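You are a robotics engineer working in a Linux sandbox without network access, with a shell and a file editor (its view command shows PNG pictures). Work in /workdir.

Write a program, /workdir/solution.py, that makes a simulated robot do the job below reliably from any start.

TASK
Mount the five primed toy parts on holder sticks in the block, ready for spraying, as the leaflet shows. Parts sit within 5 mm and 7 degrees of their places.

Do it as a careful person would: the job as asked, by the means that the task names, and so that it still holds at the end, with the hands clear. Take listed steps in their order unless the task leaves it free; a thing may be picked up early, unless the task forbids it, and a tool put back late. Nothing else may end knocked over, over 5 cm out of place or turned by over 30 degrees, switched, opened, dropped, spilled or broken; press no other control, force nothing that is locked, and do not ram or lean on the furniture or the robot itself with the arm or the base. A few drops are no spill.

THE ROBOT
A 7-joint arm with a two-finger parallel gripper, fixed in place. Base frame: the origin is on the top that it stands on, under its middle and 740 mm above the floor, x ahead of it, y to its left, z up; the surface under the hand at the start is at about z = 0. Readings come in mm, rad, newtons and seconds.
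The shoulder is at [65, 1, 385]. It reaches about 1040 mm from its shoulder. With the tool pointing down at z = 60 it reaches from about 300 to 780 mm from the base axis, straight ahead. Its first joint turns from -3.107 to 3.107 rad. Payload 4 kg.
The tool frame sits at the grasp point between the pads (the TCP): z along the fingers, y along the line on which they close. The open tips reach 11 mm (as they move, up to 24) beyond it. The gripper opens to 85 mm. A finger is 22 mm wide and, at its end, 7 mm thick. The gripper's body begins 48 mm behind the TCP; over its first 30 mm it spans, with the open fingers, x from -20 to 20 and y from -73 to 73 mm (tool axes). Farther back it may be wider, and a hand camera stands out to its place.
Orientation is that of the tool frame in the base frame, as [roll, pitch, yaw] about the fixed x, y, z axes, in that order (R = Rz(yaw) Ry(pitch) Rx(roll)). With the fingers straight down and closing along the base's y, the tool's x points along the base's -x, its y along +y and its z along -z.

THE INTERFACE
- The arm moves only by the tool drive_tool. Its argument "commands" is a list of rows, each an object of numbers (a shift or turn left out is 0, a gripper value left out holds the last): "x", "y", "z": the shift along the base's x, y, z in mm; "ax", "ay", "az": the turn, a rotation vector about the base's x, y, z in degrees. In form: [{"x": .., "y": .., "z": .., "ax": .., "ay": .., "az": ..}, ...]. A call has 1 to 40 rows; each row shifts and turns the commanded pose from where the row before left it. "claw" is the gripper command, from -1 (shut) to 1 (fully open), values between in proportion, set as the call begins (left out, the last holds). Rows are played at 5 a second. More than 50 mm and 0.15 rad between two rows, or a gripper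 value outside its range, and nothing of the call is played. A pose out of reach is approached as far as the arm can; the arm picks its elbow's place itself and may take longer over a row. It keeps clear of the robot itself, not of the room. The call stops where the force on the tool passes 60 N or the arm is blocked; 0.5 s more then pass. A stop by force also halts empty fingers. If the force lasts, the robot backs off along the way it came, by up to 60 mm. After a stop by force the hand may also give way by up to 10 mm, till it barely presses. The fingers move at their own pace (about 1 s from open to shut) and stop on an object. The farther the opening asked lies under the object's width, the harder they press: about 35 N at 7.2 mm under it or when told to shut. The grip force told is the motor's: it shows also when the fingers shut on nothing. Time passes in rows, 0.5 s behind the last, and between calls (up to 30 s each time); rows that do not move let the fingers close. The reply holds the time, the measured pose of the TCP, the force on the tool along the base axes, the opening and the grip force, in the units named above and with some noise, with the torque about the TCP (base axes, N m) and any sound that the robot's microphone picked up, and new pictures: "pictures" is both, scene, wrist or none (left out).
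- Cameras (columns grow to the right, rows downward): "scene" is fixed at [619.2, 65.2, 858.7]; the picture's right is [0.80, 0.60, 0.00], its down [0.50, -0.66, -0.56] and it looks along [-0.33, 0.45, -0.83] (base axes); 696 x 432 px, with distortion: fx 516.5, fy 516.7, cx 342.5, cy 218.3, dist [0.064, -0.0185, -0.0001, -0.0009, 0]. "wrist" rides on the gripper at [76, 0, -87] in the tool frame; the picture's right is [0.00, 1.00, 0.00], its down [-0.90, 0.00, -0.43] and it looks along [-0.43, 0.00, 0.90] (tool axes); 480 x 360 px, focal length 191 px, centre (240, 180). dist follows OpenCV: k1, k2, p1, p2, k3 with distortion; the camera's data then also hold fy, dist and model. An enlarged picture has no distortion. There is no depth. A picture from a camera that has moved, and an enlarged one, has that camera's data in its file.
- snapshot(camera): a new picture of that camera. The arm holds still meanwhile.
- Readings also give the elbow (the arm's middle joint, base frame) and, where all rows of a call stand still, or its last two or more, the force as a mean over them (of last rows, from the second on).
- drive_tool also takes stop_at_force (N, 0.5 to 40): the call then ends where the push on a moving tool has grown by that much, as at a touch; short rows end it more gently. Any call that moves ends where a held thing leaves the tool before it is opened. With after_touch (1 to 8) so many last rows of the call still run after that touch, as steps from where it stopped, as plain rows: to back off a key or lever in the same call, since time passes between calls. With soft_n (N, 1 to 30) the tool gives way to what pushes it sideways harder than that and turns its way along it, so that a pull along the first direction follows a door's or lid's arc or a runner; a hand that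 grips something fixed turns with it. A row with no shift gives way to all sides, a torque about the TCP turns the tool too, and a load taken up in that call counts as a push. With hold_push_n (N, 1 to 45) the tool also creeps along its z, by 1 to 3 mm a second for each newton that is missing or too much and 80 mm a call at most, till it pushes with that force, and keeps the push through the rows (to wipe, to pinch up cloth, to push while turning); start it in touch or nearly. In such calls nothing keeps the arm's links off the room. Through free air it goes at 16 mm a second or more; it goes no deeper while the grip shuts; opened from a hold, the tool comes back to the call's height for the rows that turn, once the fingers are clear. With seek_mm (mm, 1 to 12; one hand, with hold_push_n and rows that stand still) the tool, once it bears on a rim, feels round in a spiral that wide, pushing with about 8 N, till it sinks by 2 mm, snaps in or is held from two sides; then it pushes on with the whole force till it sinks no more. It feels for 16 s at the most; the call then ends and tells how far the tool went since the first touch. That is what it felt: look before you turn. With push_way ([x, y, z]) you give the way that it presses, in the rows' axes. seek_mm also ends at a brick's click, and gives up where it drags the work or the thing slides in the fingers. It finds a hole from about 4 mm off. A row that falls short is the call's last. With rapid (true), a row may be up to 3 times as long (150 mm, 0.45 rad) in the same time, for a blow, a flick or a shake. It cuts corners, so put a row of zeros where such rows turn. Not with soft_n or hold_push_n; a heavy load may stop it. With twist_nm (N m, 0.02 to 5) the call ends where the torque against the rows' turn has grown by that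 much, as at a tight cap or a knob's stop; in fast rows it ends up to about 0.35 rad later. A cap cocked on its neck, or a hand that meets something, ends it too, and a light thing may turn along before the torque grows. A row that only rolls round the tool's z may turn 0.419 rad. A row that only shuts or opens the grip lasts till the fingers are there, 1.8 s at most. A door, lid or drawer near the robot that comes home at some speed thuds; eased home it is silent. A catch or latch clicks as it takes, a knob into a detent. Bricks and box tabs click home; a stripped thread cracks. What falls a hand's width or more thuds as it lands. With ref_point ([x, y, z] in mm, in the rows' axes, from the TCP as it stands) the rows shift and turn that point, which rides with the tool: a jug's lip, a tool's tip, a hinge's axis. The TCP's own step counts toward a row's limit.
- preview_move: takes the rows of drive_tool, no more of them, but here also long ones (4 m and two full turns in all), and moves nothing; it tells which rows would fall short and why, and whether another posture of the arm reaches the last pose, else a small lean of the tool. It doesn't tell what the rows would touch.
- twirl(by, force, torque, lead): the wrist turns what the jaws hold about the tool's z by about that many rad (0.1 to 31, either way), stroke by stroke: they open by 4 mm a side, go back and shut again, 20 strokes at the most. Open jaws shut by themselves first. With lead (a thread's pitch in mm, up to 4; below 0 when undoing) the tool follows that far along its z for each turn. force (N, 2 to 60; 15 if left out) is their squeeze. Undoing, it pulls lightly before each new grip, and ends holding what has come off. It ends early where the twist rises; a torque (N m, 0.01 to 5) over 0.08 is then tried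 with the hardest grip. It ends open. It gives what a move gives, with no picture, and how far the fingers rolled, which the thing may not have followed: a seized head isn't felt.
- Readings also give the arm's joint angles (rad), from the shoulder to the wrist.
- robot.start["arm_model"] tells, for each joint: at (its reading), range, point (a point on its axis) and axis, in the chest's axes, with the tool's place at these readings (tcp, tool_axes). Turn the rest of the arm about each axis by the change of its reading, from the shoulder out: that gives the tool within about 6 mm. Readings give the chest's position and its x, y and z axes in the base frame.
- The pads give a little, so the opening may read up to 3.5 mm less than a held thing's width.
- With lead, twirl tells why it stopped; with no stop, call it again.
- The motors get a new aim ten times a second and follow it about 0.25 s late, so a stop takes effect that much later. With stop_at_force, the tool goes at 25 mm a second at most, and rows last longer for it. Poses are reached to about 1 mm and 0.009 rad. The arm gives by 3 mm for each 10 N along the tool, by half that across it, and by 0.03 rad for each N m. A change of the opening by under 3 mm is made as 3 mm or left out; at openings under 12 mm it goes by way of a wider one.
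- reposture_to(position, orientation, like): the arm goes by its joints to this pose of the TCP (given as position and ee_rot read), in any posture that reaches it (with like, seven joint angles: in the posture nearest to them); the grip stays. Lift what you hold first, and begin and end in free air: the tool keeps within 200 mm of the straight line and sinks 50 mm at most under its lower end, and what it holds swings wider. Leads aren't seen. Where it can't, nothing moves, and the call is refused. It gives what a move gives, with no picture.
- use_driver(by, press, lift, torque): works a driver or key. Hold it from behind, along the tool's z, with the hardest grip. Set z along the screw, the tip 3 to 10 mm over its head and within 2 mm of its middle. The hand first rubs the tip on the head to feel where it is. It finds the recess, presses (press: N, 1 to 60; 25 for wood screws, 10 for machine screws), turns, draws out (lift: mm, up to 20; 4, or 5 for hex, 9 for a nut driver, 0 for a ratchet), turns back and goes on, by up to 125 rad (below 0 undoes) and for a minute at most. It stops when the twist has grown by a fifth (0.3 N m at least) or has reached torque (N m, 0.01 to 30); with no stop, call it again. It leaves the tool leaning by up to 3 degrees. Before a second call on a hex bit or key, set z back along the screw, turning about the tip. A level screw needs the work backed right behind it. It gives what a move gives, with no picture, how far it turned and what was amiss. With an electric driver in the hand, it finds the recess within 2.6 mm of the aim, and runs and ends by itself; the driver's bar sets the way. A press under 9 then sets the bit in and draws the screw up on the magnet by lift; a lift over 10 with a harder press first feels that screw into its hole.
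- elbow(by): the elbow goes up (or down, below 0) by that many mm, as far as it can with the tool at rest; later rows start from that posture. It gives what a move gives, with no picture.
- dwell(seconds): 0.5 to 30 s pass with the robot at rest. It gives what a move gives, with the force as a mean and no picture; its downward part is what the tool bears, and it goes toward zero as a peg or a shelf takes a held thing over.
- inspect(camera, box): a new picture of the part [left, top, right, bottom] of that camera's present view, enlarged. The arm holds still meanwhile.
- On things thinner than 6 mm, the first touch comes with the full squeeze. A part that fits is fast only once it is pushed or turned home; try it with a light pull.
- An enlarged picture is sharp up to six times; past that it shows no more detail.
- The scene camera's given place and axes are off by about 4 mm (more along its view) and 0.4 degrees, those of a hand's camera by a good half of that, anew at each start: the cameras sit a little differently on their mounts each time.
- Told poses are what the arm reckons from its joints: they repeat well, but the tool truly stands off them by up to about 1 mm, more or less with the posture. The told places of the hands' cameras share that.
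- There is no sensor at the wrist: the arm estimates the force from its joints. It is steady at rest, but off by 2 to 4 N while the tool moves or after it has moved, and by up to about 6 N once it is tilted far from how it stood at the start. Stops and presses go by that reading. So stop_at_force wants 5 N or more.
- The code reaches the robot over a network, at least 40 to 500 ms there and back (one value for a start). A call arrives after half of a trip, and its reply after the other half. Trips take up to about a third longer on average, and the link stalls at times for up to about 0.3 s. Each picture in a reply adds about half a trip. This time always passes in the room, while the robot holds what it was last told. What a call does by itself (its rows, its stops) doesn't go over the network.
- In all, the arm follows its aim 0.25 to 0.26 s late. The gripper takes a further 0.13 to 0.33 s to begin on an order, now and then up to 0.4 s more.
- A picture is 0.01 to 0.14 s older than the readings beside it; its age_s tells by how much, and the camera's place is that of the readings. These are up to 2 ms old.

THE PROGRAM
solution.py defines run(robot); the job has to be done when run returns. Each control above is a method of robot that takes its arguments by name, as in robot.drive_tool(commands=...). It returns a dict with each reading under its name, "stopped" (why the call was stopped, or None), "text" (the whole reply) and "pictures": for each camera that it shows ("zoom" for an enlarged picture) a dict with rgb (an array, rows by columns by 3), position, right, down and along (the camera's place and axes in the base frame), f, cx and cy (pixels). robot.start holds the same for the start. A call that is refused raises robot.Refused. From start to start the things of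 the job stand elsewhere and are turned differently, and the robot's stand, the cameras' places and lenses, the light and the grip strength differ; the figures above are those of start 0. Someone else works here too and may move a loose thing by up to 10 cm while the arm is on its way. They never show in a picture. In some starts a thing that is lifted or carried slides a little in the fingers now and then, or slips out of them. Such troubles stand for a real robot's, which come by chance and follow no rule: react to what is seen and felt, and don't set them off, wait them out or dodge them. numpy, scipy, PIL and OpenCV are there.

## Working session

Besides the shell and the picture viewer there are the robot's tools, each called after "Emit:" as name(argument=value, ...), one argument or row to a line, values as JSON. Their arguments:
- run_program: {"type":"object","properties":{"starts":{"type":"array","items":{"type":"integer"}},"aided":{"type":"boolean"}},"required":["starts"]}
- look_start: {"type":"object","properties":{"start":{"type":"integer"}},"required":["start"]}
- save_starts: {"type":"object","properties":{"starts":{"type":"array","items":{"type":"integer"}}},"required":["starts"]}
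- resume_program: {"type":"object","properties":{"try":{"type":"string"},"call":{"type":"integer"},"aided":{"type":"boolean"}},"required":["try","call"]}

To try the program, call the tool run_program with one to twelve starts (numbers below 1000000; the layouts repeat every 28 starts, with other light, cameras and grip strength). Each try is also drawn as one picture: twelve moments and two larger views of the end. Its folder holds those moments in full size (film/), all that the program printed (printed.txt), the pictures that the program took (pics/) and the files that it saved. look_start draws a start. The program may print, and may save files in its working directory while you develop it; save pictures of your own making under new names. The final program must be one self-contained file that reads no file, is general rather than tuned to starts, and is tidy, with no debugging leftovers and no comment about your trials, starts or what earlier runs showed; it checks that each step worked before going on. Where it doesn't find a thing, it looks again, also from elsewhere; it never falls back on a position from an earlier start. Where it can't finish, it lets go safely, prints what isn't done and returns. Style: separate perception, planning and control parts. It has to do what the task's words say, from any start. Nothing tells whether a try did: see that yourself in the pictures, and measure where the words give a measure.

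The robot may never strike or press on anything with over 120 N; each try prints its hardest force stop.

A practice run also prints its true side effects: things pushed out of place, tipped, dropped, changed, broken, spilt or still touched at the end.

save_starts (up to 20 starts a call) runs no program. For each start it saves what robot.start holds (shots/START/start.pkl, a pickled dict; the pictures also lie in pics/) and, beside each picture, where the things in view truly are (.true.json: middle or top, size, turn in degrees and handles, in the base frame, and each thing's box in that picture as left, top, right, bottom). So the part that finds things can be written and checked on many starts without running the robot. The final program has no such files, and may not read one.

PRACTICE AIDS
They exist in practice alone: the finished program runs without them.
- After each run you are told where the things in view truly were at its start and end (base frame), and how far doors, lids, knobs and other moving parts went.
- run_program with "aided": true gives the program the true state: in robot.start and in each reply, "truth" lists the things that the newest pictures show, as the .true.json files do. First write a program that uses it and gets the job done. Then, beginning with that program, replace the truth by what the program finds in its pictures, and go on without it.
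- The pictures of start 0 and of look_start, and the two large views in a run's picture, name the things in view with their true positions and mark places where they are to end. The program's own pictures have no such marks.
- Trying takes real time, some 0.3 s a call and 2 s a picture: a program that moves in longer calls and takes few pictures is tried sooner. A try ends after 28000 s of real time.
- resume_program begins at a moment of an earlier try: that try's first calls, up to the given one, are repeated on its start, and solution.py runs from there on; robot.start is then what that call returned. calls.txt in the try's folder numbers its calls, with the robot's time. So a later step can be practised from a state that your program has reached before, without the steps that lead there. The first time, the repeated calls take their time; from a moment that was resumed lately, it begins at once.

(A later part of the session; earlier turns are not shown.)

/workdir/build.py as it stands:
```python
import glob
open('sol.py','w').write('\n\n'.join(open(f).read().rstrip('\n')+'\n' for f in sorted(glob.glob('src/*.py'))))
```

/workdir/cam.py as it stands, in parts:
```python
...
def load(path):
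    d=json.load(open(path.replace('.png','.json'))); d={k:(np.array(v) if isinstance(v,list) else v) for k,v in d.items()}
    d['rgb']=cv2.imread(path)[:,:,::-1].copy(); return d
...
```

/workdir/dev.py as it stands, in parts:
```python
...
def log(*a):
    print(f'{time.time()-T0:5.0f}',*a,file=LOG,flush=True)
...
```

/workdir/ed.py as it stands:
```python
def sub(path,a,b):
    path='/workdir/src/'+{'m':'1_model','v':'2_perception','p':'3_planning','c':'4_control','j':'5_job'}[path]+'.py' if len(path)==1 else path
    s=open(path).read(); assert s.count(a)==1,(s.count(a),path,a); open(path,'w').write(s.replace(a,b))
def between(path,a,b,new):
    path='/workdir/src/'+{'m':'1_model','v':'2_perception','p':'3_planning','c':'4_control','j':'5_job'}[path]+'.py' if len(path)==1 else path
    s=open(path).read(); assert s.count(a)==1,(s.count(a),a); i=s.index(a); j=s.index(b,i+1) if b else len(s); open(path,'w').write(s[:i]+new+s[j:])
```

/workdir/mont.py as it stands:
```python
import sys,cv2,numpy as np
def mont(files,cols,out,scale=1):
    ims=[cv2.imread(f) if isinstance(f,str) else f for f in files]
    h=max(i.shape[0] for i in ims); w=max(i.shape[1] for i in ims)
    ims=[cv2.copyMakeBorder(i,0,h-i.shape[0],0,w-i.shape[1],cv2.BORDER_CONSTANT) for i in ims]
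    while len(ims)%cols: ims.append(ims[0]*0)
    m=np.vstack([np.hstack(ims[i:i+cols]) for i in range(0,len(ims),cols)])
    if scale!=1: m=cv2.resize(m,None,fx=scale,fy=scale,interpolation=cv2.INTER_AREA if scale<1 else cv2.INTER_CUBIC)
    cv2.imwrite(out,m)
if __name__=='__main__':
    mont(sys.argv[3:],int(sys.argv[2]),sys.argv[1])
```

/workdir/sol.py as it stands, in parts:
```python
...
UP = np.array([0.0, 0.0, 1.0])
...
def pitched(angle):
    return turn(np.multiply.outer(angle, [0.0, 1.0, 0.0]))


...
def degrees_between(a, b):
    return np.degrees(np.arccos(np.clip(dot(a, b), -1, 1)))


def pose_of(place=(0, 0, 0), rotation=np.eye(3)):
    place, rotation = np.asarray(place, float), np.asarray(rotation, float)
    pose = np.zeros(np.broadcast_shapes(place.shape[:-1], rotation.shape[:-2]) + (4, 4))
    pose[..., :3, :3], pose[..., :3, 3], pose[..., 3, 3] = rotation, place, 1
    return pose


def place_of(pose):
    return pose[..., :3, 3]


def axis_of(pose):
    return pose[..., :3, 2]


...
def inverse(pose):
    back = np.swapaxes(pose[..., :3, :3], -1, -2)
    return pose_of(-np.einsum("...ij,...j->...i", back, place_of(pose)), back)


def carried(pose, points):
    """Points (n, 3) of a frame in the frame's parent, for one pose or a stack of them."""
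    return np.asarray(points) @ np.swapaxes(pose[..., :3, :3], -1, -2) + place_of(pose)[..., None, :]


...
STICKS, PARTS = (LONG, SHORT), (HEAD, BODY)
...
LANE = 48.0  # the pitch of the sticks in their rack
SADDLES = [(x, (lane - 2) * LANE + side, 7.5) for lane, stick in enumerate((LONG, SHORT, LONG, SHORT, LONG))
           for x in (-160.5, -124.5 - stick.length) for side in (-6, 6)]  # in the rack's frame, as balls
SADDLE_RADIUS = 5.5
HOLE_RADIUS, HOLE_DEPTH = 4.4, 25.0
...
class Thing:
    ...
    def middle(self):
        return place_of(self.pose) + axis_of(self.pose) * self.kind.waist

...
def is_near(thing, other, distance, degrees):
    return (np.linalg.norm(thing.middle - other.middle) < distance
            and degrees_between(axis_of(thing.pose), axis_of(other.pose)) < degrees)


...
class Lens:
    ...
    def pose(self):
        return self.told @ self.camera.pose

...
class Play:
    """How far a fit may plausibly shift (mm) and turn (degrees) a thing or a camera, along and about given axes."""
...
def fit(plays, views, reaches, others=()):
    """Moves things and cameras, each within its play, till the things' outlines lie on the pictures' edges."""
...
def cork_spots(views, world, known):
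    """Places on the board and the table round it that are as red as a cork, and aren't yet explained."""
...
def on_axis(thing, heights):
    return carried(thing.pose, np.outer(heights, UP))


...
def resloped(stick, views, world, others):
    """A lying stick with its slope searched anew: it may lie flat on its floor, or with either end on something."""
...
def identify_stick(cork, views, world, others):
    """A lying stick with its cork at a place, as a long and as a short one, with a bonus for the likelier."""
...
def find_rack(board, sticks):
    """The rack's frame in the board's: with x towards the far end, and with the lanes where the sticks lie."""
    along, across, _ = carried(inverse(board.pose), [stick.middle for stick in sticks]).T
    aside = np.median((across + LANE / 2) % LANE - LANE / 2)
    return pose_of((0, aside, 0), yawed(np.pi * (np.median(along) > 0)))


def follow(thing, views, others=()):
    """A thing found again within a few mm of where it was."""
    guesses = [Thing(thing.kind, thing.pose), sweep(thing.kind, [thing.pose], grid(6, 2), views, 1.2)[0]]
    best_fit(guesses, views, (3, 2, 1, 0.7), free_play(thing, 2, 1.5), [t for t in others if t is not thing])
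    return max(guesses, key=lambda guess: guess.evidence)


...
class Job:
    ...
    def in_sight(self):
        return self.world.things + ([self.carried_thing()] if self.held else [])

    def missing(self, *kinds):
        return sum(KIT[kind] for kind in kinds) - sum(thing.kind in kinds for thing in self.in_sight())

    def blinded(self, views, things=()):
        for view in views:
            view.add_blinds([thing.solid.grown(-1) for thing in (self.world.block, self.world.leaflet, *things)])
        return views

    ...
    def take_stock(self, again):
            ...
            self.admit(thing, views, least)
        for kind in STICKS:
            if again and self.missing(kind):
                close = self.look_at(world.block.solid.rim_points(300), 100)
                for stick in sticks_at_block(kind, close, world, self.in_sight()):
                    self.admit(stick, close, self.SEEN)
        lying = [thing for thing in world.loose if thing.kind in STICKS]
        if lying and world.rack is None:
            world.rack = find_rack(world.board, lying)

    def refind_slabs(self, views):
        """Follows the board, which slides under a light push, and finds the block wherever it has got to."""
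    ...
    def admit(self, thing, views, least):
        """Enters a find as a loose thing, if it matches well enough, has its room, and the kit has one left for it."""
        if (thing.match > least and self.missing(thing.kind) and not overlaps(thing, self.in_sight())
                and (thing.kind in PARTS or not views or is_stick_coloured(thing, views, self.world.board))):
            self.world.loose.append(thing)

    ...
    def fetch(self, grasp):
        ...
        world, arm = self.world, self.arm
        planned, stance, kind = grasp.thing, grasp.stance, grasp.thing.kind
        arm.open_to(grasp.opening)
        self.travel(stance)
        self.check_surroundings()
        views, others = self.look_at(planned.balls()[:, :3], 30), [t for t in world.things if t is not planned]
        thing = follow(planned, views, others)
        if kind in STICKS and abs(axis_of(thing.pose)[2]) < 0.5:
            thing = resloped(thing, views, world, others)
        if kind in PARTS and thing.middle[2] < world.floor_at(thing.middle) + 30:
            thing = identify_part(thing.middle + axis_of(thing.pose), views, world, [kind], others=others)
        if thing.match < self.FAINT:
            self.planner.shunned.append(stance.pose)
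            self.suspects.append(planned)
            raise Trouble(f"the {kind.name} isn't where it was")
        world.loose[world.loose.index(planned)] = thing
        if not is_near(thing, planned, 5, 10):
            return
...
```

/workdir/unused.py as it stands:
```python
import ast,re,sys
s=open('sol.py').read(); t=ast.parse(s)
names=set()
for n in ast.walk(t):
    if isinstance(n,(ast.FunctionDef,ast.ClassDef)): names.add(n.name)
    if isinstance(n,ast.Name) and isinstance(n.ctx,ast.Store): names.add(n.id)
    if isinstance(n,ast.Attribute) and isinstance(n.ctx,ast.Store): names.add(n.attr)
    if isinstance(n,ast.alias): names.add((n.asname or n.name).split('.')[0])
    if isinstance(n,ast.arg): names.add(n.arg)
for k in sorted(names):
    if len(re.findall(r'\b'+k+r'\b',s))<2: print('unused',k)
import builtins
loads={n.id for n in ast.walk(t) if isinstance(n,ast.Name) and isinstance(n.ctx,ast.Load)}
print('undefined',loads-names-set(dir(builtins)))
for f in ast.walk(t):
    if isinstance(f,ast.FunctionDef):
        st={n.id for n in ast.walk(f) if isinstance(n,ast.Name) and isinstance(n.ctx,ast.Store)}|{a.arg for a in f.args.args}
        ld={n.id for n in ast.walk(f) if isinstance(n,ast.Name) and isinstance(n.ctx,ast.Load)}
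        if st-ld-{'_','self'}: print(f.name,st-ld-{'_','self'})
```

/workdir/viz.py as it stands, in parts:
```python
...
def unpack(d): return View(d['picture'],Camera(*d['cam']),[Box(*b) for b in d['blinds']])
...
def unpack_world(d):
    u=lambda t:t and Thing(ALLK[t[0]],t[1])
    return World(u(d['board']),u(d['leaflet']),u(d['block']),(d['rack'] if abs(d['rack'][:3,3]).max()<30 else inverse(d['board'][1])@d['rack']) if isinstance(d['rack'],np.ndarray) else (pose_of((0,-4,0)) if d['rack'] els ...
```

View /workdir/my/b.png

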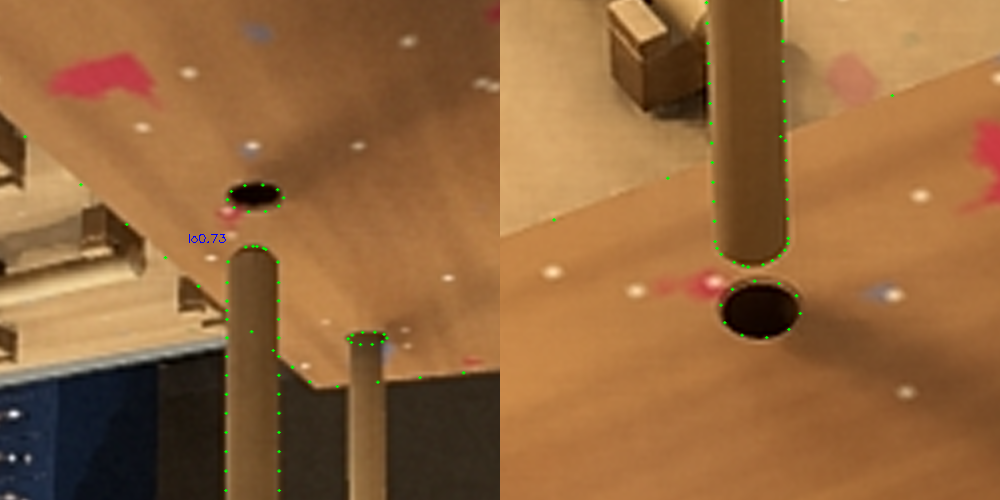

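```bash
cd /workdir; cat > e9.py <<'E'
from ed import *
sub('m','''SADDLES = [(x, (lane - 2) * LANE + side, 7.5) for lane, stick in enumerate((LONG, SHORT, LONG, SHORT, LONG))
           for x in (-160.5, -124.5 - stick.length) for side in (-6, 6)]  # in the rack's frame, as balls
''','''RACK_HEIGHT, RACK_END = 13.0, -150.0  # in the rack's frame: where the sticks' axes and their feet lie
SADDLES = [(RACK_END - along, (lane - 2) * LANE + side, 7.5) for side in (-6, 6)  # as balls
           for lane, stick in enumerate((LONG, SHORT, LONG, SHORT, LONG)) for along in (10.5, stick.length - 25.5)]
''')
sub('v','''def follow(thing''','''def racked(thing, views, world, others):
    """A stick that lies in a lane of the rack, fitted anew as the saddles hold it. Any other thing stays as it is."""
    if thing.kind in PARTS or world.rack is None:
        return thing
    rack = world.board.pose @ world.rack
    across = carried(inverse(rack), [thing.middle])[0, 1]
    bedded = Thing(thing.kind, rack @ pose_of((RACK_END, LANE * round(across / LANE), RACK_HEIGHT), pitched(-np.pi / 2)))
    if not is_near(thing, bedded, 9, 7):
        return thing
    fit({bedded: Play((3, 2, 0.3), (0, 0, 1), rack[:3, :3])}, views, (4, 2, 1.5, 1), [t for t in others if t is not thing])
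    return bedded if bedded.match > thing.match - 0.08 else thing


def follow(thing''')
E
python3 e9.py; python3 build.py
cat > t20.py <<'E'
import sys,time,re,glob
from viz import *
def fmt(x): return f'{x.kind.name[:5]}@{x.middle.round(1)}t{degrees_between(axis_of(x.pose),UP):.0f}m{x.match:.2f}'
class E:
    scene=None
    def look(s,*a): return views[3]
class J(Job):
    def __init__(s,w): s.world=w; s.held=None; s.suspects=[]; s.eyes=E()
for r in sys.argv[1:]:
    p=sorted(glob.glob(r+'/o*_stock.pkl'))[0]
    d=pickle.load(open(p,'rb')); views=[unpack(v) for v in d['views']]; w=unpack_world(d['world']); w.loose=[]; j=J(w)
    j.blinded(views)
    for cork in cork_spots(views,w,[]):
        if j.missing(*STICKS):
            for t,b in sorted(identify_stick(cork,views,w,w.loose),key=lambda g:-g[0].match-g[1]): j.admit(t,views,.3)
    w.rack=find_rack(w.board,w.loose); rack=w.board.pose@w.rack; print(p)
    for t in w.loose:
        u=racked(t,views,w,w.loose); print('  ',fmt(t),'->',fmt(u) if u is not t else 'same',carried(inverse(rack),[place_of(u.pose)])[0].round(1),'mid',on_axis(u,[u.kind.length/2])[0].round(1))
E
OMP_NUM_THREADS=1 python3 t20.py runs/031_start11 runs/031_start14 runs/032_start19 runs/032_start21 runs/032_start22 runs/032_start23
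```

```text
runs/031_start11/o007_stock.pkl
   short@[390.6 200.7  25.3]t87m0.38 -> short@[390.5 198.   25. ]t90m0.35 [-151.3   48.1   13. ] mid [390.4 194.   25. ]
   short@[486.3 197.4  24.2]t87m0.39 -> short@[486.8 196.4  25.1]t90m0.40 [-150.7  -48.2   13.1] mid [486.7 192.4  25.1]
   long @[533.8 158.7  24.5]t87m0.38 -> long @[533.9 156.7  25. ]t90m0.39 [-151.3  -96.2   13. ] mid [534.2 171.7  25. ]
   long @[437.2 160.3  24.5]t89m0.38 -> long @[437.9 159.2  25.1]t90m0.37 [-151.    -0.3   13.1] mid [438.3 174.2  25.1]
   long @[341.8 163.3  25.4]t88m0.40 -> long @[341.6 161.   25. ]t90m0.38 [-151.3   96.5   13. ] mid [341.8 176.   25. ]
runs/031_start14/o007_stock.pkl
   short@[348.  279.4  25.3]t89m0.40 -> short@[348.5 278.8  25.1]t90m0.40 [-150.6   48.6   13.1] mid [348.4 274.8  25.1]
   long @[300.8 242.5  27.6]t92m0.43 -> long @[299.2 242.1  25.1]t90m0.39 [-150.3   98.4   13.1] mid [299.2 257.1  25.1]
   long @[492.1 236.9  26. ]t92m0.49 -> long @[491.8 237.4  25. ]t90m0.41 [-150.9  -95.4   13. ] mid [492.1 252.4  25. ]
   short@[445.  276.3  26.8]t93m0.45 -> short@[444.7 276.8  25.1]t90m0.41 [-150.5  -47.6   13.1] mid [444.6 272.8  25.1]
   long @[395.1 239.8  24.7]t89m0.38 -> long @[395.9 239.7  25.1]t90m0.41 [-150.6    0.3   13.1] mid [396.2 254.7  25.1]
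runs/032_start19/o007_stock.pkl
   short@[338.7 -14.4  24.7]t90m0.42 -> short@[338.7 -14.5  25. ]t90m0.43 [-150.3   48.4   13. ] mid [336.  -17.3  25. ]
   long @[277.9  -8.2  26.1]t91m0.44 -> long @[277.8  -8.   25. ]t90m0.43 [-150.4   96.6   13. ] mid [288.2   2.8  25. ]
   long @[346.7 -75.8  26.1]t91m0.44 -> long @[346.4 -75.4  25.1]t90m0.39 [-150.4    0.1   13.1] mid [356.9 -64.7  25.1]
   short@[407.6 -82.3  26. ]t92m0.42 -> short@[407.3 -81.9  25. ]t90m0.38 [-150.4  -47.9   13. ] mid [404.5 -84.8  25. ]
   long @[ 414.9 -142.8   25.7]t92m0.46 -> same [-150.5  -96.5   16.2] mid [ 425.5 -132.2   26.2]
runs/032_start21/o007_stock.pkl
   short@[250.4 180.1  27.4]t95m0.39 -> short@[249.8 181.2  25. ]t90m0.35 [-150.6   48.2   13. ] mid [249.9 177.2  25. ]
   long @[201.2 142.2  23.8]t88m0.38 -> long @[202.1 142.9  25. ]t90m0.35 [-150.4   96.8   13. ] mid [201.8 157.9  25. ]
   long @[298.7 143.7  25.8]t90m0.44 -> long @[298.5 143.6  25.2]t90m0.40 [-150.7   -0.2   13.2] mid [298.4 158.6  25.2]
   long @[394.5 144.1  25.4]t91m0.44 -> long @[394.6 144.5  25.2]t90m0.43 [-150.6  -96.4   13.2] mid [394.5 159.5  25.2]
   short@[346.1 180.6  26.7]t94m0.41 -> short@[346.1 182.   25. ]t90m0.39 [-150.7  -48.1   13. ] mid [346.1 178.   25. ]
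runs/032_start22/o007_stock.pkl
   short@[340.  208.2  21.4]t86m0.40 -> short@[341.7 208.2  24.9]t90m0.39 [-150.6   47.7   12.9] mid [341.5 204.2  24.9]
   short@[437.5 202.8  23.6]t91m0.41 -> short@[437.7 203.   24.8]t90m0.39 [-150.8  -48.5   12.8] mid [437.5 199.   24.8]
   long @[387.5 167.1  23.7]t90m0.40 -> long @[387.8 167.5  24.9]t90m0.40 [-150.9   -0.8   12.9] mid [388.7 182.4  24.9]
   long @[483.6 162.4  23.5]t91m0.46 -> long @[483.8 162.3  24.9]t90m0.45 [-151.1  -96.7   12.9] mid [484.6 177.2  24.9]
   long @[290.5 173.2  22.4]t88m0.43 -> long @[291.9 172.9  25. ]t90m0.42 [-150.4   95.5   13. ] mid [292.7 187.9  25. ]
runs/032_start23/o007_stock.pkl
   short@[442.4 -41.1  24.5]t89m0.47 -> short@[442.8 -41.4  25. ]t90m0.48 [-149.7   47.5   13. ] mid [439.9 -44.1  25. ]
   short@[ 508.2 -111.1   24.1]t89m0.44 -> short@[ 508.7 -111.6   25. ]t90m0.45 [-149.7  -48.8   13. ] mid [ 505.8 -114.3   25. ]
   long @[381.4 -31.7  24. ]t88m0.48 -> long @[382.1 -32.4  25.1]t90m0.49 [-149.8   95.6   13.1] mid [393.1 -22.1  25.1]
   long @[ 448.2 -102.8   25.6]t91m0.49 -> long @[ 448.1 -102.6   25.2]t90m0.47 [-149.8   -0.8   13.2] mid [459.  -92.4  25.2]
   long @[ 514.  -172.8   25.4]t91m0.49 -> long @[ 514.  -172.8   25.2]t90m0.47 [-149.8  -97.2   13.2] mid [ 524.9 -162.6   25.2]
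```

```bash
cd /workdir; cat > e10.py <<'E'
from ed import *
sub('m','13.0, -150.0','13.0, -150.5')
between('v','def racked','def follow(thing','''def racked(thing, views, world, others):
    """A stick that lies in a lane of the rack, fitted anew as the saddles hold it. Any other thing stays as it is."""
    if thing.kind in PARTS or world.rack is None:
        return thing
    rack = world.board.pose @ world.rack
    lane = round(carried(inverse(rack), [thing.middle])[0, 1] / LANE)
    bedded = Thing(thing.kind, rack @ pose_of((RACK_END, lane * LANE, RACK_HEIGHT), pitched(-np.pi / 2)))
    if not is_near(thing, bedded, 9, 7):
        return thing
    others = [other for other in others if other is not thing]
    fit({bedded: Play((3, 2, 0.3), (0, 0, 1), rack[:3, :3])}, views, (4, 2, 1.5, 1), others)
    return bedded if bedded.match > 0.78 * thing.match else thing


''')
sub('j','''            world.rack = find_rack(world.board, lying)
''','''            world.rack = find_rack(world.board, lying)
        world.loose = [racked(thing, views, world, self.in_sight()) for thing in world.loose]
''')
sub('j','''            thing = resloped(thing, views, world, others)
''','''            thing = racked(resloped(thing, views, world, others), views, world, others)
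''')
E
python3 e10.py; python3 build.py; python3 unused.py; awk 'length>120{print FILENAME":"FNR": "$0}' src/*.py
cat >> dev.py <<'E'
_rk=sol.racked
def rk_(thing,views,world,others):
    r=_rk(thing,views,world,others)
    if thing.kind in STICKS: log('    racked',fmt(thing),'->',fmt(r) if r is not thing else 'same')
    return r
sol.racked=rk_
E
```

```text
undefined {'trouble'}
```

Emit:
run_program(
  starts=[24,25,56,57],
)

```text
start 24: the program ran to its end; ended at 750 s after 522 calls; force stops 0; side effects: none; picture: runs/033_start24/film.png
truly, at the start (base frame, mm): stick block middle [304.0, 493.0, 32.0], turned 74.0 degrees; long holder stick middle [487.0, 302.0, 25.0], turned 180.0 degrees; long holder stick middle [391.0, 302.0, 25.0], turned 180.0 degrees; long holder stick middle [295.0, 302.0, 25.0], turned 180.0 degrees; short holder stick middle [439.0, 321.0, 25.0], turned 180.0 degrees; short holder stick middle [343.0, 321.0, 25.0], turned 180.0 degrees; primed toy head middle [442.0, 601.0, 34.0], turned 130.0 degrees; primed toy head middle [300.0, 660.0, 34.0], turned -11.0 degrees; primed toy head middle [246.0, 748.0, 34.0], turned -3.0 degrees; primed toy body middle [525.0, 620.0, 37.0], turned -180.0 degrees; primed toy body middle [479.0, 496.0, 37.0], turned 17.0 degrees; work board middle [387.0, 512.0, 12.0], turned 90.0 degrees
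truly, at the end (base frame, mm): stick block middle [304.0, 493.0, 32.0], turned 75.0 degrees; long holder stick middle [283.0, 497.0, 87.0], turned -26.0 degrees; long holder stick middle [301.0, 566.0, 87.0], turned -115.0 degrees; long holder stick middle [264.0, 430.0, 87.0], turned -5.0 degrees; short holder stick middle [334.0, 520.0, 68.0], turned -26.0 degrees; short holder stick middle [316.0, 452.0, 68.0], turned -34.0 degrees; primed toy head middle [301.0, 566.0, 152.0], turned -180.0 degrees; primed toy head middle [265.0, 428.0, 152.0], turned -32.0 degrees; primed toy head middle [283.0, 496.0, 152.0], turned 26.0 degrees; primed toy body middle [335.0, 520.0, 117.0], turned -50.0 degrees; primed toy body middle [316.0, 451.0, 116.0], turned -72.0 degrees; work board middle [387.0, 512.0, 12.0], turned 90.0 degrees; spraying stand leaflet middle [67.0, 560.0, 133.0], turned 78.0 degrees
Trouble: the seat of the body isn't where it was; Trouble: the body has left the fingers; All five parts are mounted. [826s]

start 25: the program ran to its end; ended at 734 s after 487 calls; force stops 0; side effects: none; picture: runs/033_start25/film.png
truly, at the start (base frame, mm): stick block middle [297.0, 517.0, 32.0], turned -107.0 degrees; long holder stick middle [482.0, 293.0, 25.0], turned 179.0 degrees; long holder stick middle [386.0, 294.0, 25.0], turned 179.0 degrees; long holder stick middle [290.0, 296.0, 25.0], turned 179.0 degrees; short holder stick middle [434.0, 313.0, 25.0], turned 179.0 degrees; short holder stick middle [338.0, 314.0, 25.0], turned 179.0 degrees; primed toy head middle [259.0, 721.0, 34.0], turned 177.0 degrees; primed toy head middle [474.0, 605.0, 34.0], turned 135.0 degrees; primed toy head middle [423.0, 503.0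, 34.0], turned 128.0 degrees; primed toy body middle [371.0, 834.0, 37.0], turned -120.0 degrees; primed toy body middle [480.0, 421.0, 37.0], turned -133.0 degrees; work board middle [385.0, 505.0, 12.0], turned 89.0 degrees; spraying stand leaflet middle [72.0, 452.0, 133.0], turned 89.0 degrees
truly, at the end (base frame, mm): stick block middle [294.0, 517.0, 32.0], turned -108.0 degrees; long holder stick middle [336.0, 577.0, 87.0], turned -126.0 degrees; long holder stick middle [315.0, 511.0, 87.0], turned -126.0 degrees; long holder stick middle [293.0, 444.0, 87.0], turned -63.0 degrees; short holder stick middle [284.0, 557.0, 68.0], turned -125.0 degrees; short holder stick middle [261.0, 491.0, 68.0], turned -123.0 degrees; primed toy head middle [293.0, 445.0, 152.0], turned -151.0 degrees; primed toy head middle [315.0, 511.0, 152.0], turned 164.0 degrees; primed toy head middle [336.0, 577.0, 152.0], turned 176.0 degrees; primed toy body middle [260.0, 491.0, 117.0], turned 178.0 degrees; primed toy body middle [284.0, 558.0, 117.0], turned 176.0 degrees; work board middle [385.0, 505.0, 12.0], turned 89.0 degrees; spraying stand leaflet middle [72.0, 452.0, 133.0], turned 89.0 degrees
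Trouble: the head doesn't go onto its seat; All five parts are mounted. [802s]

start 56: the program ran to its end; ended at 710 s after 506 calls; force stops 0; side effects: none; picture: runs/033_start56/film.png
truly, at the start (base frame, mm): stick block middle [275.0, 505.0, 32.0], turned -90.0 degrees; long holder stick middle [387.0, 252.0, 25.0], turned 180.0 degrees; long holder stick middle [291.0, 252.0, 25.0], turned 180.0 degrees; long holder stick middle [195.0, 252.0, 25.0], turned 180.0 degrees; short holder stick middle [339.0, 271.0, 25.0], turned 180.0 degrees; short holder stick middle [243.0, 271.0, 25.0], turned 180.0 degrees; primed toy head middle [417.0, 368.0, 34.0], turned 37.0 degrees; primed toy head middle [200.0, 697.0, 34.0], turned -168.0 degrees; primed toy head middle [152.0, 553.0, 34.0], turned -158.0 degrees; primed toy body middle [380.0, 582.0, 37.0], turned 163.0 degrees; primed toy body middle [375.0, 479.0, 37.0], turned -21.0 degrees
truly, at the end (base frame, mm): stick block middle [275.0, 505.0, 32.0], turned -89.0 degrees; long holder stick middle [296.0, 575.0, 87.0], turned -115.0 degrees; long holder stick middle [297.0, 505.0, 87.0], turned 116.0 degrees; long holder stick middle [298.0, 435.0, 87.0], turned -37.0 degrees; short holder stick middle [253.0, 539.0, 68.0], turned -114.0 degrees; short holder stick middle [254.0, 470.0, 68.0], turned -117.0 degrees; primed toy head middle [296.0, 575.0, 152.0], turned 47.0 degrees; primed toy head middle [298.0, 506.0, 152.0], turned -158.0 degrees; primed toy head middle [299.0, 435.0, 152.0], turned 172.0 degrees; primed toy body middle [254.0, 470.0, 117.0], turned -98.0 degrees; primed toy body middle [253.0, 540.0, 117.0], turned -37.0 degrees; work board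 middle [287.0, 462.0, 12.0], turned 90.0 degrees; spraying stand leaflet middle [-22.0, 452.0, 133.0], turned 90.0 degrees
Trouble: the long stick isn't seen on its seat; Trouble: the grip on the body failed at an opening of 54 mm; All five parts are mounted. [836s]

start 57: the program ran to its end; ended at 654 s after 437 calls; force stops 0; side effects: none; picture: runs/033_start57/film.png
truly, at the start (base frame, mm): stick block middle [390.0, 411.0, 32.0], turned -103.0 degrees; long holder stick middle [534.0, 199.0, 25.0], turned -180.0 degrees; long holder stick middle [438.0, 199.0, 25.0], turned -180.0 degrees; long holder stick middle [342.0, 198.0, 25.0], turned -180.0 degrees; short holder stick middle [486.0, 218.0, 25.0], turned -180.0 degrees; short holder stick middle [390.0, 218.0, 25.0], turned -180.0 degrees; primed toy head middle [438.0, 574.0, 34.0], turned -31.0 degrees; primed toy head middle [568.0, 744.0, 34.0], turned -122.0 degrees; primed toy head middle [525.0, 445.0, 34.0], turned -73.0 degrees; primed toy body middle [395.0, 674.0, 37.0], turned -139.0 degrees; primed toy body middle [518.0, 538.0, 37.0], turned 78.0 degrees
truly, at the end (base frame, mm): stick block middle [388.0, 409.0, 32.0], turned -103.0 degrees; long holder stick middle [410.0, 404.0, 87.0], turned -134.0 degrees; long holder stick middle [425.0, 472.0, 87.0], turned -55.0 degrees; long holder stick middle [393.0, 336.0, 87.0], turned -154.0 degrees; short holder stick middle [359.0, 380.0, 68.0], turned -135.0 degrees; primed toy head middle [410.0, 405.0, 152.0], turned 0.0 degrees; primed toy head middle [393.0, 337.0, 152.0], turned -81.0 degrees; primed toy head middle [426.0, 472.0, 152.0], turned -63.0 degrees; primed toy body middle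 [358.0, 381.0, 117.0], turned -158.0 degrees; primed toy body middle [374.0, 448.0, 117.0], turned 48.0 degrees; work board middle [433.0, 409.0, 12.0], turned 90.0 degrees; spraying stand leaflet middle [163.0, 581.0, 133.0], turned 88.0 degrees
All five parts are mounted. [720s]
```

```bash
cd /workdir; for s in 24 25 56 57; do echo == $s; grep -nE "PRINT|NUDGE|set_down|push False|stopped|DOUBT|UNSET|gone\? True|same" runs/033_start$s/log.txt | cut -c1-230; done
```

```text
== 24
149:  494   push False foot-seat [0.1 1.5 4.7] F [-1.4, -2.2, 8.0]
152:  501 PRINT Trouble: the seat of the body isn't where it was
155:  511    #279 reposture_to t438 [416.0, 723.2, 250.2] open 0.0 F [2.2, -2.3, 2.0] the held thing left the tool; the commanded pose is now the measured o heard: thud stopped: the held thing left the tool; the commanded pose is 
156:  511 PRINT Trouble: the body has left the fingers
202:  608 set_down 
313:  826 PRINT All five parts are mounted.
== 25
102:  359   push False foot-seat [ 0.6  0.  15. ] F [-0.8, -6.3, 8.2]
213:  689   push False foot-seat [1.8 2.9 5.8] F [0.3, 0.5, 6.5]
216:  707   push False foot-seat [0.2 1.7 4.2] F [2.5, -0.1, 5.5]
219:  730   push False foot-seat [-0.2 -0.1  3.3] F [3.6, -0.4, 7.0]
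220:  738 PRINT Trouble: the head doesn't go onto its seat
267:  802 PRINT All five parts are mounted.
== 56
73:  293 PRINT Trouble: the long stick isn't seen on its seat
102:  377     racked long @[353.  350.4  20.1]t86.2m0.47s3.8 -> same
108:  397     racked long @[352.5 350.7  20.6]t86.2m0.57s1.9 -> same
149:  505     racked short@[338.3 275.   23.3]t90.3m0.53s1.8 -> same
209:  656   UNSETTLED (array([-1.24, -0.28, -0.86]), array([ 0.  ,  0.01, -0.  ])) 0.9110433579144299 [ 0.9   1.22  0.    1.04 -0.46  0.88 -1.45]
211:  657 PRINT Trouble: the grip on the body failed at an opening of 54 mm
319:  836 PRINT All five parts are mounted.
== 57
69:  275    #114 drive_tool t228 [397.6, 397.7, 128.0] open 7.7 F [-1.0, 1.4, -1.2] stopped in row 8: the force on the tool changed by as much as was aske 
70:  275   push False foot-seat [ 0.1  0.6 24.8] F [-1.0, 1.4, -1.2]
238:  720 PRINT All five parts are mounted.
```

```bash
cd /workdir; sed -n 132,158p runs/033_start24/log.txt | cut -c1-330; echo; sed -n 92,112p runs/033_start25/log.txt | cut -c1-330;  sed -n 198,222p runs/033_start25/log.txt | cut -c1-330; echo; sed -n 56,76p runs/033_start56/log.txt | cut -c1-330
```

```text
  449     find_held short@[316.  453.8  73.1]t0.3m-0.02s0.0 moved [ 0.  -0.   0.2] 0.0deg per view [[-0.02, 0.02], [0.0, 0.0]] o061_find_held
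  451    #240 drive_tool t389 [325.0, 441.9, 80.9] open 25.6 F [-0.5, -2.3, 2.7]  
  454     follow short@[314.1 456.2  63.2]t0.7m0.53s0.8 moved [-1.8  2.5 -0.5] 0.7deg per view [[0.53, 0.75], [0.0, 0.0]] o062_follow
  454   book short stick 0 True [-1.8  2.5 -0.5] 0.7
  454 fetch body@[480.1 495.8  29.6]t0.0m0.70s6.0 open 53.875 due True held [ 9.  0. 28.] [-0.5   0.   -0.87]
  456    #244 drive_tool t394 [352.3, 409.5, 123.3] open 53.8 F [-2.3, -1.7, -1.6]  
  458   travel cost 0.3 tilt 30 [ 0.68  0.98  0.01  1.52  2.15 -0.49  1.76]
  460     follow body@[480.1 496.2  29.1]t0.2m0.78s1.3 moved [ 0.   0.4 -0.6] 0.2deg per view [[0.75, 1.0], [0.9, 0.28]] o063_follow
  460     identify_part body@[480.1 496.3  29. ]t0.0m0.77s1.3  o064_identify_part
  465    #254 drive_tool t406 [479.7, 490.1, 40.5] open 39.7 F [-0.4, -2.6, 1.2]  
  470     find_held body@[421.4 496.1  95.6]t8.0m0.43s0.8 moved [ 0.9 -0.4 -0.9] 8.0deg per view [[0.47, 0.72], [0.02, 0.06]] o065_find_held
  471 mount 1 
  475   travel cost 0.3 tilt 22 [ 0.89  0.88  0.01  1.33  2.67 -0.99  1.84]
  480     find_held body@[334.1 521.6 164.1]t0.2m0.45s1.1 moved [ 0.1 -0.   0.3] 0.2deg per view [[0.39, 0.72], [0.59, 0.33]] o066_find_held
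  480     joint body@[334.  521.6 163.9]t0.6m0.49s1.0 d[ 0.  -0.  -0.3]0.4 | block@[304.1 492.7  51.6]t0.1m0.60s1.0 d[ 0.  -0.7 -0.1]0.0 | scene d[-0.   0.5  0.2]0.0 | short@[334.7 520.9  63.7]t0.4m0.53s1.5 d[ 0.  -0.8  0. ]0.3 o067_joint
  485     find_held body@[334.8 521.4 133.5]t0.3m0.53s1.0 moved [0.2 0.2 0.5] 0.3deg per view [[0.45, 0.71], [0.73, 0.3]] o068_find_held
  485     joint body@[334.9 521.1 133.5]t1.0m0.58s1.0 d[ 0.3 -0.5 -0.1]0.8 | block@[304.2 492.8  51.6]t0.1m0.57s0.9 d[0.1 0.1 0. ]0.0 | scene d[0.1 0.4 0.2]0.0 | short@[334.9 521.1  63.6]t0.3m0.54s1.3 d[ 0.1  0.2 -0.1]0.1 o069_joint
  494   push False foot-seat [0.1 1.5 4.7] F [-1.4, -2.2, 8.0]
  501     find_held body@[334.5 520.8 133.6]t1.2m0.65s1.0 moved [-0.2  0.3  0.1] 1.1deg per view [[0.57, 0.7], [0.82, 0.32]] o070_find_held
  501     joint body@[334.8 520.5 133.7]t2.4m0.68s1.0 d[ 0.5 -0.6  0. ]1.3 | block@[304.2 493.3  51.6]t0.1m0.59s0.8 d[ 0.   0.5 -0.1]0.0 | scene d[0.2 0.2 0.2]0.0 | short@[335.3 520.3  63.4]t0.0m0.15s1.3 d[ 0.5 -0.6 -0.1]0.3 o071_joint
  501 PRINT Trouble: the seat of the body isn't where it was
  501 survey
  507    #278 REFUSED reposture_to it found no way there; nothing moved
  511    #279 reposture_to t438 [416.0, 723.2, 250.2] open 0.0 F [2.2, -2.3, 2.0] the held thing left the tool; the commanded pose is now the measured o heard: thud stopped: the held thing left the tool; the commanded pose is now the measured one
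  511 PRINT Trouble: the body has left the fingers
  511 survey
  513    #280 drive_tool t439 [416.1, 723.2, 250.3] open 25.9 F [2.3, -2.4, 2.0]  

  322     racked short@[433.4 315.8  25.5]t89.6m0.50s1.2 -> short@[433.3 316.1  25.1]t90.0m0.53s1.2
  327    #162 drive_tool t295 [433.2, 308.2, 39.3] open 7.6 F [1.2, -2.1, -4.0]  
  333     find_held short@[413.4 315.7  93.7]t90.2m0.55s0.4 moved [ 0.1 -0.3  1.4] 0.6deg per view [[0.39, 0.21], [0.69, 0.19]] o039_find_held
  333 mount 0 
  338    #168 REFUSED reposture_to it found no way there; nothing moved
  345   travel cost 2.5 tilt 46 [ 1.44  0.88 -0.04  1.98  2.1   0.64  0.37]
  348     find_held short@[285.8 559.5 126.7]t1.0m0.66s1.0 moved [ 1.   1.9 -0.8] 0.8deg per view [[0.6, 0.24], [0.68, 0.75]] o040_find_held
  348     joint short@[285.9 559.5 126.5]t1.0m0.74s0.9 d[ 0.1  0.  -0.2]0.1 | block@[296.3 517.4  51.7]t0.1m0.68s0.9 d[-0.2 -0.4  0.1]0.0 | scene d[-0.   0.4  0.2]0.0 o041_joint
  351     find_held short@[285.9 557.2  97.7]t0.4m0.61s0.9 moved [ 0.2 -0.   1.2] 0.3deg per view [[0.43, 0.18], [0.64, 0.74]] o042_find_held
  351     joint short@[286.1 557.1  97.6]t0.4m0.68s0.9 d[ 0.1  0.1 -0.1]0.3 | block@[296.3 517.5  51.6]t0.1m0.63s0.9 d[ 0.   0.1 -0.1]0.0 | scene d[0.1 0.3 0.2]0.0 o043_joint
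  359   push False foot-seat [ 0.6  0.  15. ] F [-0.8, -6.3, 8.2]
  364     find_held short@[285.4 558.   96.6]t0.7m0.62s0.9 moved [-0.3 -0.3 -0.2] 0.4deg per view [[0.57, 0.2], [0.64, 0.74]] o044_find_held
  364     joint short@[285.4 557.7  96.7]t1.2m0.64s0.9 d[-0.2 -0.1  0.1]0.5 | block@[296.1 517.5  51.6]t0.1m0.63s0.9 d[-0.3  0.1  0. ]0.0 | scene d[-0.1  0.3  0.2]0.0 o045_joint
  372   push True foot-seat [-0.5 -0.2  0. ] F [2.3, 0.1, -1.8]
  375     find_held short@[285.  557.6  73.8]t0.4m0.46s0.6 moved [0.1 0.3 0.5] 0.3deg per view [[-0.04, 0.02], [0.48, 0.62]] o046_find_held
  378    #195 drive_tool t335 [274.0, 548.1, 81.0] open 26.4 F [2.4, 0.3, -1.9]  
  381     follow short@[285.5 557.3  64.1]t0.2m0.59s1.2 moved [ 0.1 -0.2  0.4] 0.2deg per view [[0.63, 0.76], [0.28, 0.76]] o047_follow
  381   book short stick 0 True [ 0.1 -0.2  0.4] 0.2
  387 fetch short@[336.5 318.3  24.9]t90.0m0.47s4.0 open 26.0 due True held [20. -0. 44.] [-0.64  0.   -0.77]
  390    #199 drive_tool t345 [256.1, 533.5, 135.9] open 26.4 F [1.8, 1.0, -4.4]  
  396   travel cost 1.9 tilt 50 [ 0.22  1.05 -0.04  2.37  1.08 -0.94  0.34]
  647     follow head@[317.5 512.1 146.1]t0.1m0.74s2.0 moved [-0.1  0.7  0.5] 0.1deg per view [[0.81, 1.0], [0.67, 1.0]] o091_follow
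  647   book head 1 True [-0.1  0.7  0.5] 0.1
  648 fetch head@[259.1 723.   27.4]t0.0m0.53s4.8 open 58.0 due True held [-3.  0. 28.] [ 0.17  0.   -0.98]
  648    #390 drive_tool t606 [317.5, 509.3, 217.7] open 58.4 F [0.5, 0.1, -3.8]  
  650   travel cost 0.5 tilt 10 [ 1.3   1.26  0.01  0.68 -0.01  1.02  0.01]
  652     follow head@[259.1 722.4  28.2]t0.4m0.59s1.6 moved [ 0.  -0.6  0.7] 0.4deg per view [[0.61, 1.0], [0.33, 1.0]] o092_follow
  653     identify_part head@[259.1 722.4  28.2]t0.0m0.60s1.6  o093_identify_part
  659    #402 drive_tool t622 [258.2, 720.7, 40.4] open 43.6 F [-0.7, -0.2, -3.0]  
  665     find_held head@[359.1 720.   97.3]t13.9m0.67s1.1 moved [-1.2  0.5  3.1] 13.9deg per view [[0.63, 0.77], [0.75, 0.38]] o094_find_held
  665 mount 2 
  672   travel cost 0.3 tilt 4 [ 1.1   0.7  -0.02  1.52  0.08  0.98  0.14]
  676     find_held head@[296.5 444.7 200.4]t0.7m0.52s1.1 moved [ 0.5 -0.6 -0.3] 0.8deg per view [[0.54, 0.71], [0.48, 0.42]] o095_find_held
  676     joint head@[296.7 444.6 200.1]t0.9m0.54s1.1 d[ 0.  -0.1 -0.2]0.3 | block@[296.9 517.8  51.9]t0.1m0.56s0.9 d[0.4 0.1 0.2]0.0 | scene d[0.4 0.3 0.2]0.0 | long @[297.4 443.9 102.2]t0.4m0.67s1.6 d[-0.6  0.5  0. ]0.5 o096_joint
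  680     find_held head@[296.7 443.8 171.5]t6.9m0.58s1.1 moved [-1.1  0.1  0.2] 6.9deg per view [[0.54, 0.73], [0.66, 0.39]] o097_find_held
  680     joint head@[296.9 443.8 171.3]t7.1m0.62s1.1 d[ 0.2  0.  -0.1]0.2 | block@[296.7 517.9  51.9]t0.1m0.58s0.9 d[-0.2  0.1  0. ]0.0 | scene d[0.4 0.2 0.2]0.0 | long @[297.2 444.2 102.1]t0.2m0.68s1.1 d[-0.4  0.6 -0.1]0.3 o098_joint
  689   push False foot-seat [1.8 2.9 5.8] F [0.3, 0.5, 6.5]
  697     find_held head@[297.  443.3 170.7]t0.2m0.59s1.1 moved [-0.2 -0.7 -0.3] 0.1deg per view [[0.49, 0.72], [0.76, 0.38]] o099_find_held
  697     joint head@[297.5 443.5 170.5]t0.1m0.65s1.1 d[ 0.4  0.2 -0.1]0.3 | block@[296.7 517.8  52. ]t0.1m0.60s0.9 d[-0.  -0.1  0.1]0.2 | scene d[0.5 0.2 0.2]0.0 | long @[296.4 443.7 102.2]t0.3m0.49s1.0 d[-0.6 -0.1  0.1]0.3 o100_joint
  707   push False foot-seat [0.2 1.7 4.2] F [2.5, -0.1, 5.5]
  714     find_held head@[296.  443.8 170.6]t0.6m0.50s1.1 moved [-0.7 -0.3 -0.2] 0.6deg per view [[0.36, 0.7], [0.75, 0.36]] o101_find_held
  714     joint head@[296.7 444.1 170.2]t0.8m0.62s1.1 d[ 0.7  0.4 -0.4]0.3 | block@[296.1 517.7  51.9]t0.1m0.60s0.9 d[-0.6 -0.1 -0.1]0.4 | scene d[0.7 0.4 0.3]0.0 | long @[295.5 443.7 102.4]t0.6m0.52s1.0 d[-1.4  0.4  0.2]0.4 o102_joint
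  730   push False foot-seat [-0.2 -0.1  3.3] F [3.6, -0.4, 7.0]
  738 PRINT Trouble: the head doesn't go onto its seat
  738 survey
  745   travel cost 0.3 tilt 12 [ 1.2   0.6   0.01  1.19  0.21  1.28 -1.26]

  226     racked long @[290.7 235.7  23.9]t90.0m0.58s2.0 -> long @[291.  236.2  24.7]t90.0m0.54s2.0
  231    #85 drive_tool t179 [291.2, 238.2, 40.4] open 7.5 F [-0.9, 0.4, 0.0]  
  237     find_held long @[290.6 235.9  90.6]t89.8m0.56s0.8 moved [ 0.1 -0.5 -0.4] 0.3deg per view [[0.43, 0.4], [0.68, 0.39]] o023_find_held
  237 mount 1 
  252   travel cost 1.8 tilt 75 [ 0.56  1.17 -0.03  2.09 -2.01  1.32  0.12]
  256     find_held long @[298.8 504.8 137. ]t15.3m0.61s1.4 moved [  0.6  -0.6 -20.1] 15.0deg per view [[0.65, 0.55], [0.59, 0.81]] o024_find_held
  256     joint long @[298.9 505.1 136.9]t15.3m0.61s1.4 d[-0.1  0.2 -0.1]0.1 | block@[275.4 505.2  51.8]t0.1m0.57s1.2 d[-0.4  0.5 -0. ]0.0 | scene d[0.2 0.3 0.3]0.0 o025_joint
  256 mount 2 
  261   travel cost 4.1 tilt 90 [ 0.36  1.33  0.    1.74 -1.4   1.58 -0.07]
  266     find_held long @[298.1 436.  156.6]t0.3m0.76s1.4 moved [ 0.2 -0.4 -0.6] 0.4deg per view [[0.81, 0.59], [0.72, 0.77]] o026_find_held
  266     joint long @[297.9 436.3 156.5]t0.3m0.77s1.3 d[-0.2  0.3 -0.1]0.1 | block@[275.  505.1  51.8]t0.1m0.63s1.1 d[-0.4 -0.  -0. ]0.1 | scene d[0.3 0.2 0.1]0.0 o027_joint
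  271     find_held long @[298.  434.6 134.6]t0.1m0.72s1.3 moved [ 0.3 -0.7  0.3] 0.2deg per view [[0.74, 0.59], [0.71, 0.75]] o028_find_held
  271     joint long @[297.7 435.1 134.5]t0.1m0.73s1.3 d[-0.3  0.4 -0.1]0.0 | block@[274.9 505.3  51.7]t0.1m0.59s1.3 d[-0.1  0.2 -0. ]0.1 | scene d[0.5 0.2 0.1]0.0 o029_joint
  284   push True foot-seat [0.3 0.5 0.1] F [0.1, 1.9, 1.4]
  286     find_held long @[298.2 435.6 102.7]t0.3m0.71s0.9 moved [ 0.3 -0.5  0.2] 0.2deg per view [[0.75, 0.33], [0.68, 0.58]] o030_find_held
  289    #113 drive_tool t212 [306.7, 418.5, 115.6] open 25.5 F [-0.6, 1.7, 0.1]  
  293     follow long @[303.2 438.9 101.5]t0.5m-0.01s1.5 moved [ 5.5  3.3 -0.4] 0.5deg per view [[-0.02, 0.71], [-0.01, 0.77]] o031_follow
  293 PRINT Trouble: the long stick isn't seen on its seat
  293 survey
  294    #117 drive_tool t216 [306.8, 418.3, 175.7] open 25.5 F [0.4, 1.1, 0.1]  
  298   travel cost 0.7 tilt 12 [ 0.92  0.69 -0.01  1.02 -0.17  1.56  2.23]
```

```bash
cd /workdir; cat st.py; python3 st.py 033_start56 a 30 31; python3 st.py 033_start24 b 69 71; sed -n 222,262p runs/033_start25/log.txt | cut -c1-330 | grep -v "follow\|book"; sed -n 100,120p runs/033_start56/calls.txt | cut -c1-260
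```

```text
import cv2,numpy as np,sys,glob
d=sys.argv[1]; ims=[cv2.imread(glob.glob(f'/workdir/runs/{d}/o{int(n):03d}_*.jpg')[0]) for n in sys.argv[3:]]
w=max(i.shape[1] for i in ims)
cv2.imwrite(f'/workdir/my/{sys.argv[2]}.png',np.vstack([cv2.copyMakeBorder(i,0,0,0,w-i.shape[1],0) for i in ims]))
  745   travel cost 0.3 tilt 12 [ 1.2   0.6   0.01  1.19  0.21  1.28 -1.26]
  748   board [-0.2  0.   0. ] 0.65 o103_stock.pkl
  751   stock [] [('long ', 0), ('long ', 1), ('short', 0), ('short', 1), ('body', 0), ('body', 1), ('head', 0), ('head', 1), ('long ', 2)] o109_found
  751 examine_held
  754    #450 REFUSED reposture_to it found no way there; nothing moved
  756    #452 REFUSED reposture_to it found no way there; nothing moved
  759   travel cost 2.0 tilt 110 [1.53 1.34 0.32 1.64 1.2  1.7  0.27]
  761     find_held head@[436.1 299.7 292.8]t114.5m0.60s1.5 moved [-1.1  0.4  0.8] 6.0deg per view [[0.33, 0.74], [0.87, 0.77]] o110_find_held
  761 mount 2 
  767   travel cost 0.5 tilt 10 [ 1.12  0.58 -0.02  1.78  0.13  0.62  0.61]
  770     find_held head@[290. 447. 200.]t1.2m0.62s1.2 moved [-0.1  1.  -0.2] 1.1deg per view [[0.61, 0.72], [0.65, 0.46]] o111_find_held
  770     joint head@[290.3 447.  199.7]t1.7m0.64s1.2 d[ 0.3  0.1 -0.3]0.4 | block@[293.6 517.8  51.8]t0.1m0.60s1.0 d[ 0.7 -0.6 -0.1]0.1 | scene d[0.2 0.3 0.3]0.0 | long @[291.9 444.  102. ]t0.1m0.63s1.4 d[ 0.9 -0.4  0.2]0.1 o112_joint
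  774     find_held head@[292.6 444.  171.9]t0.5m0.67s1.2 moved [-0.5  0.6  0.7] 0.4deg per view [[0.64, 0.73], [0.72, 0.45]] o113_find_held
  774     joint head@[292.9 443.9 171.5]t0.4m0.71s1.2 d[ 0.4 -0.1 -0.4]0.2 | block@[293.8 517.6  51.8]t0.1m0.61s1.0 d[ 0.2 -0.2  0. ]0.0 | scene d[0.3 0.5 0.2]0.0 | long @[292.1 443.9 102. ]t0.0m0.67s1.1 d[ 0.2 -0.1  0.1]0.1 o114_joint
  783   push True foot-seat [0.  0.3 0.6] F [0.9, -1.3, -2.4]
  786     find_held head@[292.1 444.5 146.5]t0.5m0.64s1.2 moved [-0.1  0.  -0.4] 0.5deg per view [[0.59, 0.77], [0.73, 0.43]] o115_find_held
  790    #473 drive_tool t719 [291.2, 444.0, 157.1] open 58.7 F [1.0, -1.6, -2.2]  
  793 survey
  794    #477 drive_tool t723 [291.2, 444.2, 216.8] open 58.7 F [0.2, 0.4, -2.9]  
  797   travel cost 0.4 tilt 12 [ 1.2   0.6   0.01  1.19  0.21  1.27 -1.26]
  800   board [ 0.2 -0.1  0. ] 0.66 o117_stock.pkl
100 200.7 s inspect
101 201.0 s inspect
102 201.2 s inspect
103 202.8 s drive_tool
104 202.9 s inspect
105 203.1 s inspect
106 204.5 s drive_tool
107 205.5 s drive_tool
108 206.6 s drive_tool
109 208.6 s drive_tool
110 210.4 s drive_tool
111 210.5 s inspect
112 210.7 s inspect
113 212.5 s drive_tool
114 214.2 s drive_tool
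115 214.3 s inspect
116 214.5 s inspect
117 215.6 s drive_tool
118 220.6 s reposture_to
119 224.0 s reposture_to
120 224.1 s inspect
```

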